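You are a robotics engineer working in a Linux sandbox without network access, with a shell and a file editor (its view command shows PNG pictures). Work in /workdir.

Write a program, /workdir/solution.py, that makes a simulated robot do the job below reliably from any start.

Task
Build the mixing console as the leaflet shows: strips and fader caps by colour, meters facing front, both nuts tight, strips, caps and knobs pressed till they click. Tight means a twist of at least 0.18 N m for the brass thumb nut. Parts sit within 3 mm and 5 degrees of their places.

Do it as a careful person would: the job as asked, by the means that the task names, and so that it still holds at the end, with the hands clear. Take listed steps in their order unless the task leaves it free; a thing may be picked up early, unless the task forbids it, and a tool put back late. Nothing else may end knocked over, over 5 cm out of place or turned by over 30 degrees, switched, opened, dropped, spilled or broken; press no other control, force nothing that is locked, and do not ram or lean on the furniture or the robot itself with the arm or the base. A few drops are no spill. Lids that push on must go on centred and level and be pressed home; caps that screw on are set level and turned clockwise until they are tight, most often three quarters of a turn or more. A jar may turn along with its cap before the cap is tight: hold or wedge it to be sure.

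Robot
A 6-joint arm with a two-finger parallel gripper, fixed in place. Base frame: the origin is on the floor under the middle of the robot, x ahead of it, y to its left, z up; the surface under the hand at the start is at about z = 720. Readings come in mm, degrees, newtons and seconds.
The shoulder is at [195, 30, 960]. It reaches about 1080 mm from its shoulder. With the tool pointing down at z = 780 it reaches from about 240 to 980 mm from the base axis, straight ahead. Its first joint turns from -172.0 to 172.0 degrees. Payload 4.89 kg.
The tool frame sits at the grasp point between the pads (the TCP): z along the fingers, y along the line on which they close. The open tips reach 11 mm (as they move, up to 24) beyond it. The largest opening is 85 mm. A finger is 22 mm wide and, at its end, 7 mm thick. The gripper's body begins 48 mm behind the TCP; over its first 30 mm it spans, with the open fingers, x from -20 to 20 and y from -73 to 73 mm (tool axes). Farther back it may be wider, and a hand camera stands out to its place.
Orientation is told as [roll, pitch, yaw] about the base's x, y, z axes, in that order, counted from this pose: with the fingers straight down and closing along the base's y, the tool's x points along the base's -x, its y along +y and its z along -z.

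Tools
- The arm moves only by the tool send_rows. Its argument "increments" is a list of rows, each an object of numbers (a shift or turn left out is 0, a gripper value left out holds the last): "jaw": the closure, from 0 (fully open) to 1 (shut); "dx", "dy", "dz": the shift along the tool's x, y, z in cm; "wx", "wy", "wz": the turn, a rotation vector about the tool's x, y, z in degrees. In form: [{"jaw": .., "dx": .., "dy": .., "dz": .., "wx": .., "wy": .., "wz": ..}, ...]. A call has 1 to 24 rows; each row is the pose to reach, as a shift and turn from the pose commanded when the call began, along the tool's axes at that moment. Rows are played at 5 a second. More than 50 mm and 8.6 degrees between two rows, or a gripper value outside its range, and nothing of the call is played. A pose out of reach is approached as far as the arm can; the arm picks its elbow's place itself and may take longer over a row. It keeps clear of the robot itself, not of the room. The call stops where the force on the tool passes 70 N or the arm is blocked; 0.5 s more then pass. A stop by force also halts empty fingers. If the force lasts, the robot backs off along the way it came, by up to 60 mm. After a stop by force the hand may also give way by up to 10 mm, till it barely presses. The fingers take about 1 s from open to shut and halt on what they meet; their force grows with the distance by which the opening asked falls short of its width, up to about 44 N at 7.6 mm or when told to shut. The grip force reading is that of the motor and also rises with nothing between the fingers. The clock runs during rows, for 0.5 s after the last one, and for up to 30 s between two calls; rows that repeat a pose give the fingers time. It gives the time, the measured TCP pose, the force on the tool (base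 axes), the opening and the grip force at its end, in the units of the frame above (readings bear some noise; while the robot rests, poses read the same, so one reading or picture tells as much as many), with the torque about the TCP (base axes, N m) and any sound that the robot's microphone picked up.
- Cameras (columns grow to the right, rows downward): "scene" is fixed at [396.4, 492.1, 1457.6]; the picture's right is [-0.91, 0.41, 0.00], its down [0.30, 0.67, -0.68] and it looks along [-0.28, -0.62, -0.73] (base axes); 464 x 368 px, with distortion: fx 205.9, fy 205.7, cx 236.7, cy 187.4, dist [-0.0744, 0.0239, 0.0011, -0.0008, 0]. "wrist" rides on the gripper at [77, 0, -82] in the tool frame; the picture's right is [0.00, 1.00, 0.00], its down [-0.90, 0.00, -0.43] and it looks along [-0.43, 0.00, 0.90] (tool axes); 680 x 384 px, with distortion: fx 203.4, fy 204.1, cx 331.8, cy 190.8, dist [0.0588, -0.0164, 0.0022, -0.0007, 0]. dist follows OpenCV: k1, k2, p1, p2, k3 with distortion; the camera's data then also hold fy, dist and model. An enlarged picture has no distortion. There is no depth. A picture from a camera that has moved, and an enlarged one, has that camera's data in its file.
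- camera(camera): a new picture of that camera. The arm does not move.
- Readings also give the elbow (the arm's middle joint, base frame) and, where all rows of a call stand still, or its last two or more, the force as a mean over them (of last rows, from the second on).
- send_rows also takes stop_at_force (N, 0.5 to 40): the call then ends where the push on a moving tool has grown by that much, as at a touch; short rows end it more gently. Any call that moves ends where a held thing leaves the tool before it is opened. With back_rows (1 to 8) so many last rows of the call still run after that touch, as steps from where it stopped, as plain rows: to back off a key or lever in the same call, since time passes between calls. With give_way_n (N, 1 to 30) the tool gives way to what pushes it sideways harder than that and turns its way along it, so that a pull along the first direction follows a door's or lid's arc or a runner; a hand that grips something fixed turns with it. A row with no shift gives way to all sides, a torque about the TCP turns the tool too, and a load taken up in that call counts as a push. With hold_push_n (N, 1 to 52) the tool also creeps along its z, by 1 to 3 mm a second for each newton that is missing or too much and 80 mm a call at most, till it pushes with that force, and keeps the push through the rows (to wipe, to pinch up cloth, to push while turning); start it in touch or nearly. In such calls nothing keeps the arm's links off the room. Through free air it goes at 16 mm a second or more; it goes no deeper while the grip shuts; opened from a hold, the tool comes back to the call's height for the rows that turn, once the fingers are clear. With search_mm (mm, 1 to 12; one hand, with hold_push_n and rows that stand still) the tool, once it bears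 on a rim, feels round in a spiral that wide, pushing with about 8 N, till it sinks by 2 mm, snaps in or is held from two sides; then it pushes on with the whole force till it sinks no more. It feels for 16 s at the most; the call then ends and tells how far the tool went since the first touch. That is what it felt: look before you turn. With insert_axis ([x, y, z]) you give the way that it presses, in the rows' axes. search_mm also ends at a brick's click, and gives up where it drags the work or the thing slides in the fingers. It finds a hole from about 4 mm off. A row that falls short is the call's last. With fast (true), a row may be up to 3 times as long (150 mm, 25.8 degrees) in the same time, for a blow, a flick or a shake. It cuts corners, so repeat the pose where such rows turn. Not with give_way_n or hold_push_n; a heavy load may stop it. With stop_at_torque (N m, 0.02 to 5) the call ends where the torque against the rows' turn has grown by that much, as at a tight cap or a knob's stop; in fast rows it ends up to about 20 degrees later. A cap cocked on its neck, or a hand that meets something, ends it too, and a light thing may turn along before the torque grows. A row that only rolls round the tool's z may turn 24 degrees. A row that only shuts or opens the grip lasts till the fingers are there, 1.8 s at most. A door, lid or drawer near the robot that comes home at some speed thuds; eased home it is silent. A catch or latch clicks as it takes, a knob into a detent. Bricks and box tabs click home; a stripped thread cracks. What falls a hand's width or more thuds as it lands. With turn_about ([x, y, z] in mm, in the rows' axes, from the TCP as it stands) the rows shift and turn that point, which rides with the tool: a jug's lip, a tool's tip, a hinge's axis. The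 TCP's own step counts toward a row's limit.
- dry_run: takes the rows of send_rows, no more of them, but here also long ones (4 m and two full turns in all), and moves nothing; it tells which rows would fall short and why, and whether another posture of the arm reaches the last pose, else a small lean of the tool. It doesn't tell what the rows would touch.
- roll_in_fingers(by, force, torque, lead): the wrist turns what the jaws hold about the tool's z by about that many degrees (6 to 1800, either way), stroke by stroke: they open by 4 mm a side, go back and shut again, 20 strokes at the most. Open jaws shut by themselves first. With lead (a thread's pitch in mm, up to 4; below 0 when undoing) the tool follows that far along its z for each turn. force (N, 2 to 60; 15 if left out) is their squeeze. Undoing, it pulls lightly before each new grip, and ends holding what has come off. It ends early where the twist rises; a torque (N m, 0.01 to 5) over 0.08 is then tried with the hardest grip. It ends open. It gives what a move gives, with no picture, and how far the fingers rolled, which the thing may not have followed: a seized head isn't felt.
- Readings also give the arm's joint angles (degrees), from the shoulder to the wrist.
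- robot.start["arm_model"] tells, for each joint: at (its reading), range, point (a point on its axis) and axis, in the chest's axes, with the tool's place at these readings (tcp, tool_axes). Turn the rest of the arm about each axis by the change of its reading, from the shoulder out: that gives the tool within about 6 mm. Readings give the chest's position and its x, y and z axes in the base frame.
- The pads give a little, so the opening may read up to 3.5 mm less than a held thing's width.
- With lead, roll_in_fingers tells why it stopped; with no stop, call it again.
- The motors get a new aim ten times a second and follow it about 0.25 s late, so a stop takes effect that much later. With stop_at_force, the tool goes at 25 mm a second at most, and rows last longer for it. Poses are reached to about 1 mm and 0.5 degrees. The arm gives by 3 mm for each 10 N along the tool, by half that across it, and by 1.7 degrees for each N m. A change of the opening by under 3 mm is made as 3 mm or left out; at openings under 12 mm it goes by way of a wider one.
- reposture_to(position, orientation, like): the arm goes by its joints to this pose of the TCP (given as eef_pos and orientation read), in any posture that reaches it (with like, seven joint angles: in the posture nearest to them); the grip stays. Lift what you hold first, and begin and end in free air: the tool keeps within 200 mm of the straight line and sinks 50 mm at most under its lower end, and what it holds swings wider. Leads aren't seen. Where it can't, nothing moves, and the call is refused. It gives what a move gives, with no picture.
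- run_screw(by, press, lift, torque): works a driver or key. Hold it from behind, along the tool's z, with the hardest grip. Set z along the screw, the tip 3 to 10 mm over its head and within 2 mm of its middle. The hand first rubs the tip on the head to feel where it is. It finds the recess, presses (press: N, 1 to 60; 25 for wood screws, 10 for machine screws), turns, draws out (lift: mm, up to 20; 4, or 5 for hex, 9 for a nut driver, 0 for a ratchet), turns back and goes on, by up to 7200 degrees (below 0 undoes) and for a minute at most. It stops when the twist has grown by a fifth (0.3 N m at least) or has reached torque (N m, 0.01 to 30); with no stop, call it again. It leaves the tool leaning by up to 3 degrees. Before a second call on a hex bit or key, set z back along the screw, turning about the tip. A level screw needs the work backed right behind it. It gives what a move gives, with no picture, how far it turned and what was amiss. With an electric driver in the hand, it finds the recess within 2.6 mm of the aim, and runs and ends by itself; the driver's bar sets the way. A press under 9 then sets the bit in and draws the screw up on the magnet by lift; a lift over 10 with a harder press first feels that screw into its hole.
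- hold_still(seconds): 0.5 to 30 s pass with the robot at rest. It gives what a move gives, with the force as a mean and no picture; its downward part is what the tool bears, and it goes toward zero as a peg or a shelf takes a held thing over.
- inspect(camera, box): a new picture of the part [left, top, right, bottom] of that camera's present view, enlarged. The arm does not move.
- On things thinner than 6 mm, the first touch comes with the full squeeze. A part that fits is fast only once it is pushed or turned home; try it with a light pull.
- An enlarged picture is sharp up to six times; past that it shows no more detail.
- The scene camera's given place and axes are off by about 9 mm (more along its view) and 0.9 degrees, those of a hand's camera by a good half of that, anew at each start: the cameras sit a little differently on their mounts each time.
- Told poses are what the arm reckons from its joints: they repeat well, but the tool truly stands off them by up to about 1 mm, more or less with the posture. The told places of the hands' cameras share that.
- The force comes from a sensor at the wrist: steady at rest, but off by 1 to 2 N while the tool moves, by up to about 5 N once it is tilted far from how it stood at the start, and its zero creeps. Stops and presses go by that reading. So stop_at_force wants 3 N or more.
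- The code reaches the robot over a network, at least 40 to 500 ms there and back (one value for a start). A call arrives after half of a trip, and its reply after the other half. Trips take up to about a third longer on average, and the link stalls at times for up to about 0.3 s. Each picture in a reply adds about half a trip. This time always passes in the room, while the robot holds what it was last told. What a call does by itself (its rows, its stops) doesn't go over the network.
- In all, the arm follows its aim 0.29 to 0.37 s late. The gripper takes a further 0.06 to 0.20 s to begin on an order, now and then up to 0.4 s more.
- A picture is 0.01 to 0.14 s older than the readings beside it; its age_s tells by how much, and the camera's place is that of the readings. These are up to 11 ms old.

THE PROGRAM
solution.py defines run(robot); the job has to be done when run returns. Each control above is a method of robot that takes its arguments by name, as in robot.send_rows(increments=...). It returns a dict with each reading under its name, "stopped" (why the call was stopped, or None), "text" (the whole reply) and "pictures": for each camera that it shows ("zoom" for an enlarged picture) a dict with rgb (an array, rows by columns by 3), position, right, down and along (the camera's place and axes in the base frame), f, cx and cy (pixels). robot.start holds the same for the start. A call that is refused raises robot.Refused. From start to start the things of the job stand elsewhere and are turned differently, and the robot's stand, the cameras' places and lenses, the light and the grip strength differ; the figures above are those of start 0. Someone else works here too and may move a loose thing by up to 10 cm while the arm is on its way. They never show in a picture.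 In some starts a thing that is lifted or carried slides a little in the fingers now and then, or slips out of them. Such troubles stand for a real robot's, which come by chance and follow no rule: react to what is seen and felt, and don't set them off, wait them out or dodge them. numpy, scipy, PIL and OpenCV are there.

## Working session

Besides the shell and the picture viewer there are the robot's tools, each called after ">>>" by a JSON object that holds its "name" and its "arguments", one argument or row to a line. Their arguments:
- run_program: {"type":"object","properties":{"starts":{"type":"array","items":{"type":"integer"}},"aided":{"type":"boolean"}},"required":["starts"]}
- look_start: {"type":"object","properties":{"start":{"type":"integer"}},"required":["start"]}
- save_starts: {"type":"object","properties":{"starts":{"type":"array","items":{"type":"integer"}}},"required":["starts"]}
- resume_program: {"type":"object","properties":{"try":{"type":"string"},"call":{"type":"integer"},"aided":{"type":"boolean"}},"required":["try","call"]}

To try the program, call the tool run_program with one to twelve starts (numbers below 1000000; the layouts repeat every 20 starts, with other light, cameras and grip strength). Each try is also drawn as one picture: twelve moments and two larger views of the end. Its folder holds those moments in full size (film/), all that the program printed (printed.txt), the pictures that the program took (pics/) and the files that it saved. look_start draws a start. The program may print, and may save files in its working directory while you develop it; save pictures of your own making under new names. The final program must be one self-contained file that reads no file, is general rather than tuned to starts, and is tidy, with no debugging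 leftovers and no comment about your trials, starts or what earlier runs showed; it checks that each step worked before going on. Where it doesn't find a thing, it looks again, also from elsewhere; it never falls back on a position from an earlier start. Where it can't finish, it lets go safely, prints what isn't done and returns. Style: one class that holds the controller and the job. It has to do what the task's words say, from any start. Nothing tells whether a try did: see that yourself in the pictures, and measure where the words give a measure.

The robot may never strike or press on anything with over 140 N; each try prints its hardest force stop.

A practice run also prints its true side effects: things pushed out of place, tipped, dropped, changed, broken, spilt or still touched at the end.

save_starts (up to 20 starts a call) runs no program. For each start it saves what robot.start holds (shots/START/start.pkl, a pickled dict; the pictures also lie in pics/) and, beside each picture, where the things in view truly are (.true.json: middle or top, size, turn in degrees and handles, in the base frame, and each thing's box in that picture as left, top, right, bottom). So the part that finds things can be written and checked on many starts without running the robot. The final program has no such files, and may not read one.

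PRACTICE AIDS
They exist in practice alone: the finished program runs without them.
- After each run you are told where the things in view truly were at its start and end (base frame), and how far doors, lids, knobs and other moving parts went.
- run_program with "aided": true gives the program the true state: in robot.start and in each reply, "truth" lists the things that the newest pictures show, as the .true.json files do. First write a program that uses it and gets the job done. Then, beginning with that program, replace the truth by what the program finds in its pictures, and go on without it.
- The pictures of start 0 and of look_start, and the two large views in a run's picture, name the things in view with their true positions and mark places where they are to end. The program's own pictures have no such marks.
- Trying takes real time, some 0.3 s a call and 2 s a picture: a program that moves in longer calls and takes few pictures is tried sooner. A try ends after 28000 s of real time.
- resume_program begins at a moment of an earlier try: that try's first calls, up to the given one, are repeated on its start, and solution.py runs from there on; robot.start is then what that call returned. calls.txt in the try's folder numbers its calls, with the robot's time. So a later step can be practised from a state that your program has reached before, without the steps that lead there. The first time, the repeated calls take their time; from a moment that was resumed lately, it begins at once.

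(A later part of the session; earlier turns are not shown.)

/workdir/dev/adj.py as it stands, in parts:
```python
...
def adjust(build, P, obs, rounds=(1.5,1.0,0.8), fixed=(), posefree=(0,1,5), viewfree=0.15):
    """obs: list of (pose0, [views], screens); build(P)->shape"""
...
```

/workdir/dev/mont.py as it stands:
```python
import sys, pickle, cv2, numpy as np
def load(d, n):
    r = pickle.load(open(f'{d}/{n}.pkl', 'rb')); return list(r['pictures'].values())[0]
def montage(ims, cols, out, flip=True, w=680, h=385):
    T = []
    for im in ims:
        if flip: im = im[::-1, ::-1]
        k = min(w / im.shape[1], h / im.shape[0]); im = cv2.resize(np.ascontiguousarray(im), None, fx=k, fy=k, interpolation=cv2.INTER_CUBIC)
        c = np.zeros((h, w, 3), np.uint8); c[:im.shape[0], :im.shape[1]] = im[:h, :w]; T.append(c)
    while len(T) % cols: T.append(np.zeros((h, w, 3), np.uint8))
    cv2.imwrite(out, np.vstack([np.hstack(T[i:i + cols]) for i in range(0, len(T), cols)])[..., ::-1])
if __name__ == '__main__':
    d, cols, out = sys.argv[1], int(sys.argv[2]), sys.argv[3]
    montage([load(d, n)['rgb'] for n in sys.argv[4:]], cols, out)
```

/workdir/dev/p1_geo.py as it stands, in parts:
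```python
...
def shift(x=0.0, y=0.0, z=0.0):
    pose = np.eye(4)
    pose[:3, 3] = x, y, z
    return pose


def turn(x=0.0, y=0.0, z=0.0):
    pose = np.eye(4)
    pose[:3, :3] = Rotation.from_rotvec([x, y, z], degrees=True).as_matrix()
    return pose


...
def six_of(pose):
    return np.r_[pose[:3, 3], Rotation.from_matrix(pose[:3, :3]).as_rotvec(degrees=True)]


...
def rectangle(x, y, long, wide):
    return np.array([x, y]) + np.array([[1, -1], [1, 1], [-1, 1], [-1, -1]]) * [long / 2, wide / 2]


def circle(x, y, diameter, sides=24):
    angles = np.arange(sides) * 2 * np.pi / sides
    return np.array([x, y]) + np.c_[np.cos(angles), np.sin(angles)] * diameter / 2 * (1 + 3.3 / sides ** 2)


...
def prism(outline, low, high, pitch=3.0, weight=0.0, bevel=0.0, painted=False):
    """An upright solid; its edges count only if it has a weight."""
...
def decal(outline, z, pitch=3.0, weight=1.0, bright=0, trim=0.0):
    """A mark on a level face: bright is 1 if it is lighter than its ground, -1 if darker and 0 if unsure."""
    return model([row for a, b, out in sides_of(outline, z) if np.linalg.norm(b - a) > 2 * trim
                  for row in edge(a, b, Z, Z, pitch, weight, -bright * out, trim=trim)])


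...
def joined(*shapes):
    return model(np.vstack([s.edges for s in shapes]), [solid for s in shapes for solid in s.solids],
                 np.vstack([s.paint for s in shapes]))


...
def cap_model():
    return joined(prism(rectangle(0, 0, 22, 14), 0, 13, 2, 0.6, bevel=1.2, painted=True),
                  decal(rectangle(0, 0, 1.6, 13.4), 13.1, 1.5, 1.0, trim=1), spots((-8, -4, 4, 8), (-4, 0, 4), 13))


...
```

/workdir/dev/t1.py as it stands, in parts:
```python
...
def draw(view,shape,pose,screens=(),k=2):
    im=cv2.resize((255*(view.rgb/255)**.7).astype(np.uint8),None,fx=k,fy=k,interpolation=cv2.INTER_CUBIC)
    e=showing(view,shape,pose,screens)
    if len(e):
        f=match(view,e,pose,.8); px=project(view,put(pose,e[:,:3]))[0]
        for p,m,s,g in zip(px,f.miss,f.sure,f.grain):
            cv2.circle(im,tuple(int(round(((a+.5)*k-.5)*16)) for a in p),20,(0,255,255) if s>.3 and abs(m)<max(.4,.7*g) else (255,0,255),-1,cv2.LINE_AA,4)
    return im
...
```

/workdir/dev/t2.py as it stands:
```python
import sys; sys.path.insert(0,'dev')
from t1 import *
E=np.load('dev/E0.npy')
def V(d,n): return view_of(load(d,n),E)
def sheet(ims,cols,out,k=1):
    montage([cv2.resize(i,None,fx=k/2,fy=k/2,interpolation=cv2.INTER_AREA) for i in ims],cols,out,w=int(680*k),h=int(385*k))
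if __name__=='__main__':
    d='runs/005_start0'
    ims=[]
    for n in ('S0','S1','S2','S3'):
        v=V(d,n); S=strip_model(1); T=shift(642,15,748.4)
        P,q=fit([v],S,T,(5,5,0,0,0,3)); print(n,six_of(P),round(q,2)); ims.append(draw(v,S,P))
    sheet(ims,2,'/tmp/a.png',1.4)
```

View /tmp/b.png

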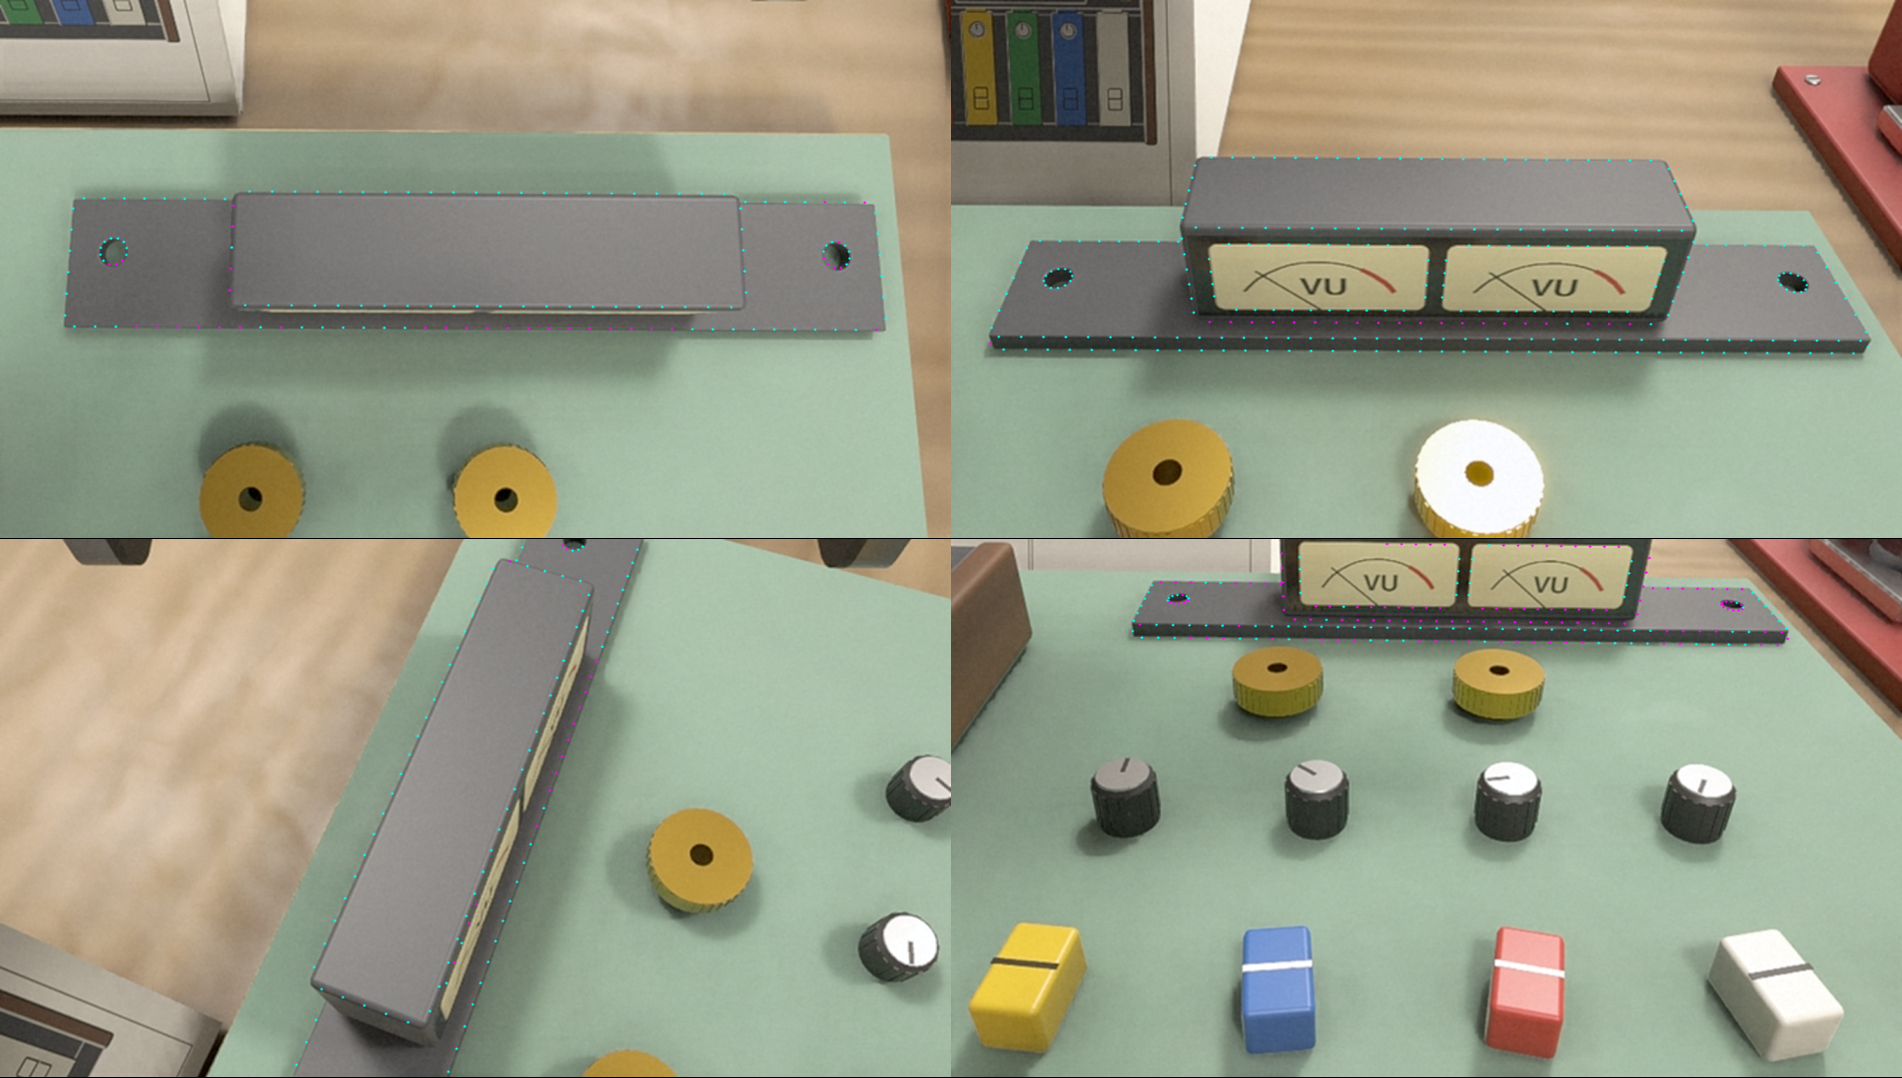

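```bash
cd /workdir; cat > dev/t5.py <<'E'
import sys; sys.path.insert(0,'dev')
from adj import *
d='runs/005_start0'
Vs=[V(d,n) for n in ('B0','B1','B2','P0','P1','P2')]+[V('runs/004_start0',f'p{i}') for i in range(6)]
def nut(P):
    p=Record(**P)
    return joined(prism(circle(0, 0, p.d), p.z0, p.z1, 3, 0.6), prism(circle(0, 0, p.cd), 0, 4, 3, 0.2), decal(circle(0, 0, p.hd, 16), p.z1, 3, 1.0))
P,poses=adjust(nut,dict(d=28,z0=4,z1=14,cd=16,hd=6.4),[(shift(682,y,748.5),Vs,[]) for y in (-395,-465)],posefree=(0,1),viewfree=.3)
ims=[draw(Vs[4],nut(P),poses[0])]
def cap(P):
    p=Record(**P)
    return joined(prism(rectangle(0, 0, p.l, p.w), 0, p.z, 2.1, 0.6, bevel=1.2), decal(rectangle(0, 0, p.sl, p.sw), p.sz, 1.5, 1.0, trim=1))
S=cap_model(); Ts=[]
for y in (-355,-405,-455,-505,-555):
    best=max((fit(Vs[3:6],S,shift(565,y,748.5)@turn(z=a),(5,5,0,0,0,10)) for a in (-10,0,10)),key=lambda r:r[1]); Ts.append(best[0]); print(six_of(best[0]),best[1])
P,poses=adjust(cap,dict(l=22,w=14,z=13,sl=1.6,sw=13.4,sz=13.1),[(T,Vs,[]) for T in Ts],viewfree=.3)
ims.append(draw(Vs[4],cap(P),poses[0]));ims.append(draw(Vs[4],cap(P),poses[3]))
def knob(P):
    p=Record(**P)
    return joined(prism(circle(0, 0, p.d), 0, p.z, 3, 0.4), prism(circle(0, 0, 14), 13, 14.8), decal(circle(0, 0, p.dd), p.dz, 3, 1.0, bright=1))
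P,poses=adjust(knob,dict(d=16,z=13,dd=13.6,dz=14.9),[(shift(625,y,748.5),Vs,[]) for y in (-360,-410,-460,-510)],posefree=(0,1),viewfree=.3)
ims.append(draw(Vs[4],knob(P),poses[1]))
sheet(ims,2,'/tmp/b.png',1.4)
E
python3 dev/t5.py; python3 dev/mont.py runs/010_start0 2 /tmp/a.png n0 n1 n2 n3
```

```text
{'d': '28.26±0.04', 'z0': '5.22±0.16', 'z1': '14.15±0.15', 'cd': '14.43±0.51', 'hd': '6.29±0.03'}
[ 681.85 -394.97  748.5     0.      0.      0.  ]
[ 682.03 -465.09  748.5     0.      0.      0.  ]
[ 564.65 -355.25  748.5     0.      0.     -5.26] 0.8462770051193071
[ 564.9  -405.27  748.5     0.      0.      5.76] 0.8235237781457944
[ 565.05 -455.31  748.5     0.      0.    -12.44] 0.8810276744404391
[ 565.15 -505.29  748.5     0.      0.     11.66] 0.8405753113000513
[ 564.83 -555.42  748.5     0.      0.     -2.66] 0.8857651454065346
{'l': '22.33±0.04', 'w': '14.29±0.03', 'z': '12.44±0.06', 'sl': '1.59±0.03', 'sw': '14.46±2.00', 'sz': '12.81±0.07'}
[ 564.56 -355.19  748.5     0.      0.     -5.46]
[ 564.82 -405.21  748.5     0.      0.      6.36]
[ 564.98 -455.38  748.5     0.      0.    -11.76]
[ 565.05 -505.57  748.5     0.      0.     12.02]
[ 565.1  -555.83  748.5     0.      0.      0.25]
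{'d': '16.32±0.04', 'z': '12.49±0.08', 'dd': '13.61±0.02', 'dz': '14.42±0.06'}
[ 624.76 -359.8   748.5     0.      0.      0.  ]
[ 624.94 -409.99  748.5     0.      0.      0.  ]
[ 625.09 -460.2   748.5     0.      0.      0.  ]
[ 625.15 -510.54  748.5     0.      0.      0.  ]
```

View /tmp/b.png

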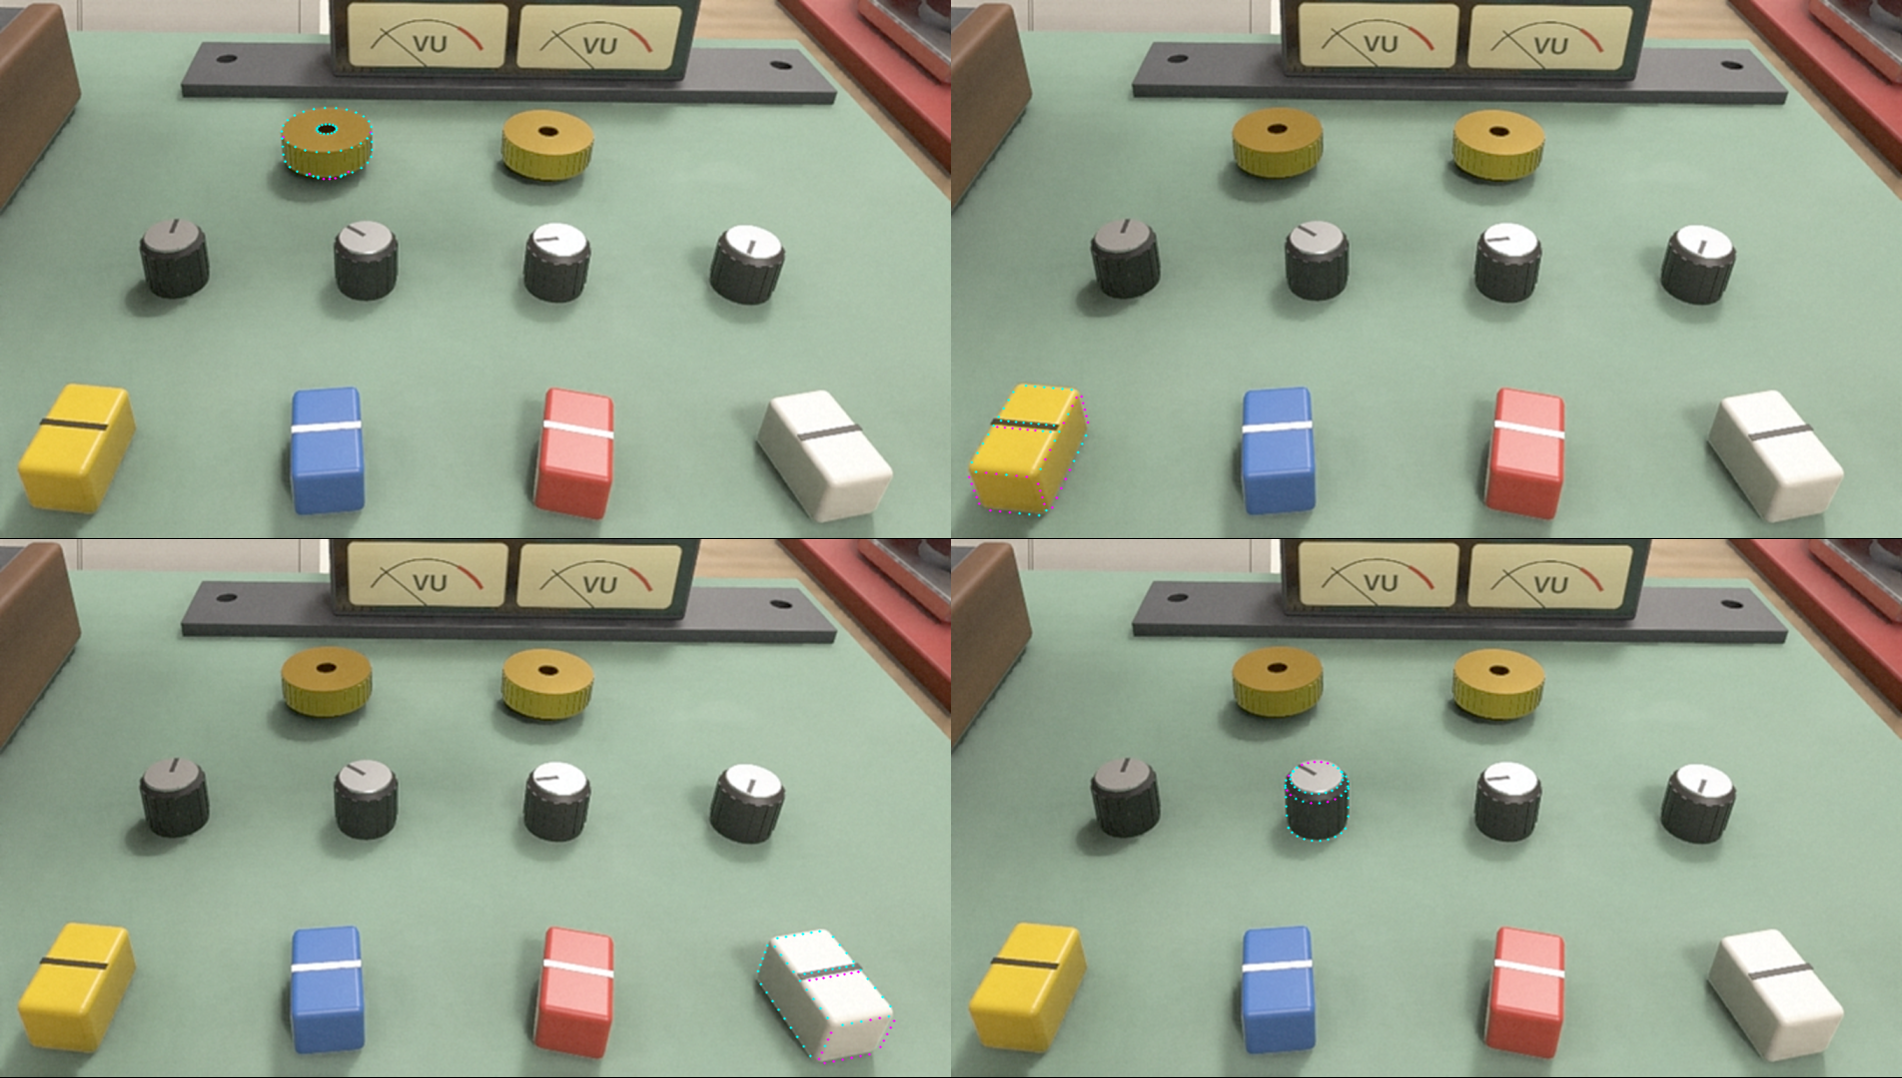

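View /tmp/a.png

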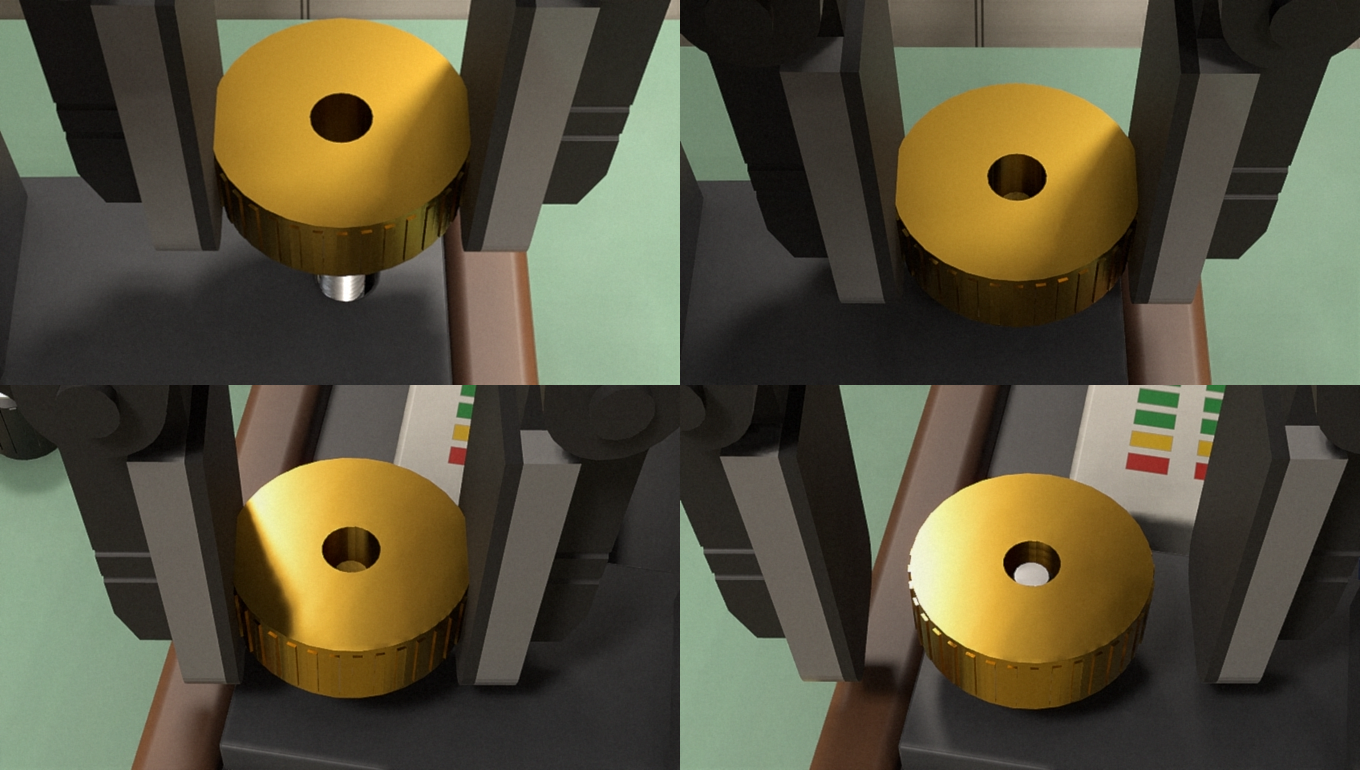

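```bash
cd /workdir; for r in 010 011; do echo "== $r"; sed -n '/^def run/,$p' runs/${r}_start0/solution.py; cut -c1-260 runs/${r}_start0/printed.txt | head -50; done; python3 - <<'E'
import pickle
s=pickle.load(open('shots/3/start.pkl','rb'))
print(s.keys()); print(s['arm_model']); print({k:v for k,v in s['pictures']['wrist'].items() if k!='rgb'}); print(s['text'][:900])
E
```

```text
== 010
def run(robot):
    b = Aid(robot)
    b.go([680, -330, 900], [0, 0, 0]); b.truth('frame')
    print('nut')
    b.fetch('nut', 682, -465, 753, 28, 870)
    b.go([701, -278.5, 870]); b.truth('frame'); b.truth('bridge');  b.go([701, -278.5, 845]); b.down(810); b.zoom([701, -278.5, 815], 40, 'n0')
    b.push(6, 5); b.truth('nut', (701, -278))
    b.push(12, 5, search_mm=3); b.truth('nut', (701, -278)); b.zoom([701, -278.5, 815], 40, 'n1')
    b.last = robot.send_rows(increments=[{'wz': -20 * k} for k in range(1, 6)], hold_push_n=6); b.show('  back')
    for k in range(3):
        b.last = robot.send_rows(increments=[{'wz': 15 * k} for k in range(1, 7)], hold_push_n=6, stop_at_torque=.2); b.show('  fwd')
    b.truth('nut', (701, -278)); b.zoom([701, -278.5, 815], 40, 'n2')
    for k in range(1):
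        b.last = robot.roll_in_fingers(by=720, force=15, torque=0.25, lead=1.0); b.show('  roll'); b.truth('nut', (701, -278))
    b.zoom([701, -278.5, 815], 40, 'n3')
   truth []
nut
  grip [681.1, -394.6, 775.7] [0.1, 0.4, -0.2] F [0.1, -0.3, 1.2] Tz 0.01 gap 28.2 mean force: [0.12, -0.42, 0.85]
   truth []
   truth [([697.0, -171.0, 807.0], -90.0, 0, [786.0, 828.0])]
  touch [700.4, -278.1, 834.7] [0.1, 0.3, -0.2] F [0.0, -0.9, 1.7] Tz 0.0 gap 28.2 stopped in row 5: 
  push [700.3, -278.1, 834.3] [0.0, 0.4, -0.2] F [-0.9, -0.4, 7.3] Tz 0.0 gap 28.2 mean force: [-0.81, -0.13, 5.22]
   truth [([701.0, -278.0, 814.0], -90.0, 1, [807.0, 821.0])]
  push [698.8, -277.9, 825.7] [-0.1, 0.1, -0.2] F [0.1, -0.2, 1.1] Tz 0.0 gap 28.2 mean force: [-1.42, -1.04, 7.14] | the tool went since the first touch: [-1.8, 0.2, -8.9] | stopped in row 5: it sank and bears again, or is held from two sides; the commanded p
   truth [([699.0, -278.0, 805.0], -90.0, 0, [798.0, 812.0])]
  back [699.7, -277.5, 822.6] [0.1, 0.6, 99.7] F [3.0, -1.9, 2.3] Tz -0.21 gap 27.5 
  fwd [699.7, -277.6, 822.3] [-0.2, -0.1, 10.1] F [2.2, -3.0, 4.4] Tz 0.02 gap 27.5 
  fwd [699.6, -277.9, 821.9] [-0.1, -0.2, -79.8] F [1.3, -1.9, 6.0] Tz 0.02 gap 27.5 
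  fwd [699.5, -277.9, 821.6] [0.1, -0.1, -169.7] F [1.2, -1.5, 6.5] Tz 0.03 gap 27.5 
   truth [([699.0, -278.0, 805.0], 3.0, 0, [798.0, 812.0])]
  roll [699.4, -278.1, 820.4] [-0.9, -0.4, -169.9] F [-0.2, -1.3, 0.3] Tz -0.01 gap 41.3 mean force: [-0.43, -1.24, 0.38] | fingers rolled: 720.0 | strokes: 5
   truth [([699.0, -278.0, 803.0], 1.0, 0, [796.0, 810.0])]
== 011
def run(robot):
    b = Aid(robot)
    for k in range(3):
        b.last = robot.roll_in_fingers(by=1800, force=15, torque=0.25, lead=1.0); b.show('  roll'); b.truth('nut', (701, -278)); print(b.last['clock'])
        if 'stopped' in b.last['text']: break
    b.zoom([701, -278.5, 815], 40, 'n0')
    b.up(900); b.go([640, -250, 900], [0, 0, 0]); b.truth('frame'); b.truth('strip')
    b.go([600, -400, 900])
    b.fetch('red fader', 565, -455, 751, 14, 860, lambda t: t['yaw'] + 90); b.zoom([b.p[0], b.p[1], 840], 30, 'c0')
    b.go([585, -77, 860], [0, 0, 0]); b.go([585, -77, 840]); b.zoom([585, -77, 810], 35, 'c1'); b.down(812); b.truth('red fader')
    b.push(8, 4); b.truth('red fader'); b.push(20, 4, search_mm=3); b.truth('red fader'); b.zoom([585, -77, 805], 35, 'c2')
    b.jaw(24); b.up(860); b.truth('red fader')
    b.go([600, -400, 870])
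    b.fetch('knob', 625, -360, 751, 16, 860, lambda t: t['yaw'] + 90); b.zoom([b.p[0], b.p[1], 840], 30, 'k0')
    b.go([655, -124, 870], [0, 0, 0]); b.go([655, -124, 840]); b.zoom([655, -124, 810], 35, 'k1'); b.down(812); b.truth('knob', (655, -124))
    b.push(8, 4); b.truth('knob', (655, -124)); b.push(20, 4, search_mm=3); b.truth('knob', (655, -124)); b.zoom([655, -124, 805], 35, 'k2')
    b.jaw(26); b.up(880); b.truth('knob', (655, -124)); b.jaw(85); b.zoom([630, -110, 800], 100, 'k3')
  roll [699.5, -277.9, 817.9] [-0.6, 0.3, 169.9] F [-1.2, -0.4, 0.2] Tz 0.01 gap 40.6 mean force: [-1.34, -0.27, 0.31] | fingers rolled: 920.0 | strokes: 6
   truth [([699.0, -278.0, 800.0], 157.0, 0, [793.0, 807.0])]
262.5
  roll [699.8, -278.6, 817.3] [0.8, 0.4, -42.9] F [-0.7, -0.3, 0.0] Tz -0.01 gap 40.6 mean force: [-0.46, -0.29, 0.17] | fingers rolled: 255.0 | strokes: 4 | stopped: the twist at the wrist rose to the torque asked for
   truth [([700.0, -278.0, 799.0], -119.0, 0, [792.0, 806.0])]
299.2
   truth []
   truth [([622.0, -78.0, 784.0], -90.0, 0, [762.0, 806.0]), ([623.0, -124.0, 785.0], -89.0, 1, [762.0, 809.0]), ([623.0, -170.0, 785.0], -89.0, 1, [762.0, 809.0]), ([623.0, -216.0, 785.0], -90.0, 1, [762.0, 809.0]), ([623.0, -262.0, 784.0], -89.0, 1, [762.0, 
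  grip [565.5, -455.1, 774.6] [0.0, -0.2, -12.1] F [0.3, -1.2, 0.5] Tz 0.01 gap 14.1 mean force: [-0.27, -1.23, 0.35]
  touch [585.7, -77.6, 821.4] [-0.2, -0.2, 0.1] F [3.2, -3.4, -1.3] Tz 0.0 gap 14.1 heard: snap | stopped in row 6: 
   truth [([585.0, -78.0, 802.0], -90.0, 0, [795.0, 808.0])]
  push [585.7, -77.6, 821.5] [-0.2, -0.2, 0.1] F [1.1, -2.2, 7.7] Tz -0.01 gap 14.1 mean force: [1.2, -2.35, 7.69]
   truth [([585.0, -78.0, 802.0], -90.0, 0, [795.0, 808.0])]
  push [585.7, -77.7, 821.5] [0.0, -0.1, 0.1] F [0.0, -1.8, 0.8] Tz -0.02 gap 14.1 mean force: [-0.56, -1.36, 9.98] | the tool went since the first touch: [0.1, -0.1, 0.0] | stopped in row 4: it sank and bears again, or is held from two sides; the commanded po
   truth [([585.0, -78.0, 802.0], -90.0, 0, [795.0, 808.0])]
   truth [([585.0, -78.0, 802.0], -90.0, 0, [795.0, 808.0])]
  grip [624.7, -359.9, 774.5] [0.1, 0.1, 0.1] F [-1.9, -1.4, 0.4] Tz -0.02 gap 16.0 mean force: [-1.62, -1.02, 0.39]
  touch [655.4, -123.8, 823.6] [0.0, 0.1, 0.1] F [-0.3, -0.8, 1.5] Tz -0.01 gap 16.0 stopped in row 6: 
   truth [([655.0, -124.0, 805.0], -90.0, 0, [797.0, 812.0])]
  push [655.6, -123.9, 823.1] [0.0, 0.1, 0.1] F [-1.0, 0.2, 7.4] Tz -0.02 gap 16.0 mean force: [-1.21, -0.12, 6.16]
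   truth [([656.0, -124.0, 804.0], -90.0, 0, [797.0, 812.0])]
  push [654.8, -125.2, 822.5] [0.7, -1.3, 0.3] F [-0.2, -0.4, 1.4] Tz -0.03 gap 16.0 mean force: [0.95, -0.85, 8.48] | the tool went since the first touch: [-1.0, -1.2, -0.7] | heard: snap | stopped in row 4: it sank and bears again, or is held from two sides;
   truth [([655.0, -125.0, 803.0], -90.0, 1, [796.0, 811.0])]
   truth [([656.0, -125.0, 803.0], -90.0, 1, [796.0, 811.0])]
dict_keys(['stopped', 'text', 'clock', 'eef_pos', 'orientation', 'contact_force', 'wrist_torque', 'finger_gap', 'gripper_force', 'joint angles', 'elbow', 'chest position', 'chest axes', 'pictures', 'arm_model'])
{'at': [-34.24, -6.92, 0.0, 104.42, 97.52, 90.12, -34.25], 'range': [[-170.0, 170.0], [-95.0, 112.0], [0.0, 0.0], [2.0, 164.0], [-66.0, 273.0], [-170.0, 170.0], [-175.0, 175.0]], 'point': [[60.0, 0.0, 0.0], [137.6, 114.1, 0.0], [137.6, 114.1, 0.0], [21.6, 34.6, 421.9], [342.9, -184.1, 370.7], [414.4, -79.1, 370.7], [497.0, -135.5, 270.7]], 'axis': [[0.0, 0.0, 1.0], [0.5626, 0.8267, 0.0], [0.0, 0.0, 0.0], [0.5626, 0.8267, 0.0], [-0.5626, -0.8267, 0.0], [-0.8267, 0.5626, -0.0003], [-0.0009, -0.0019, -1.0]], 'slides': [False, False, False, False, False, False, False], 'tcp': [496.8, -135.8, 128.7], 'tool_axes': [[-1.0, -0.0002, 0.0009], [-0.0003, 1.0, -0.0019], [-0.0009, -0.0019, -1.0]]}
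{'position': array([ 419.9, -135.9, 1170.7]), 'right': array([-0.0012,  1.    , -0.0014]), 'down': array([0.903 , 0.0018, 0.4296]), 'along': array([ 4.296e-01, -8.000e-04, -9.030e-01]), 'f': 203.4, 'cx': 331.8, 'cy': 190.8, 'fy': 204.1, 'dist': array([ 0.0588, -0.0164,  0.0022, -0.0007,  0.    ]), 'model': 'radial', 'age_s': 0.028}
clock: 0.0
eef_pos: [497.0, -135.8, 1088.7]
orientation: [-0.1, 0.1, 0.0]
contact_force: [0.0, 0.0, 0.0]
wrist_torque: [0.0, 0.0, 0.0]
finger_gap: 85.1
gripper_force: 0.1
joint angles: [-34.2, -6.9, 0.0, 104.4, 97.5, 90.1, -34.3]
elbow: [22.0, 35.0, 1381.9]
chest position: [-0.0, -0.2, 959.9]
chest axes: [[1.0, -0.0002, 0.0], [0.0002, 1.0, 0.0], [0.0, 0.0, 1.0]]
```

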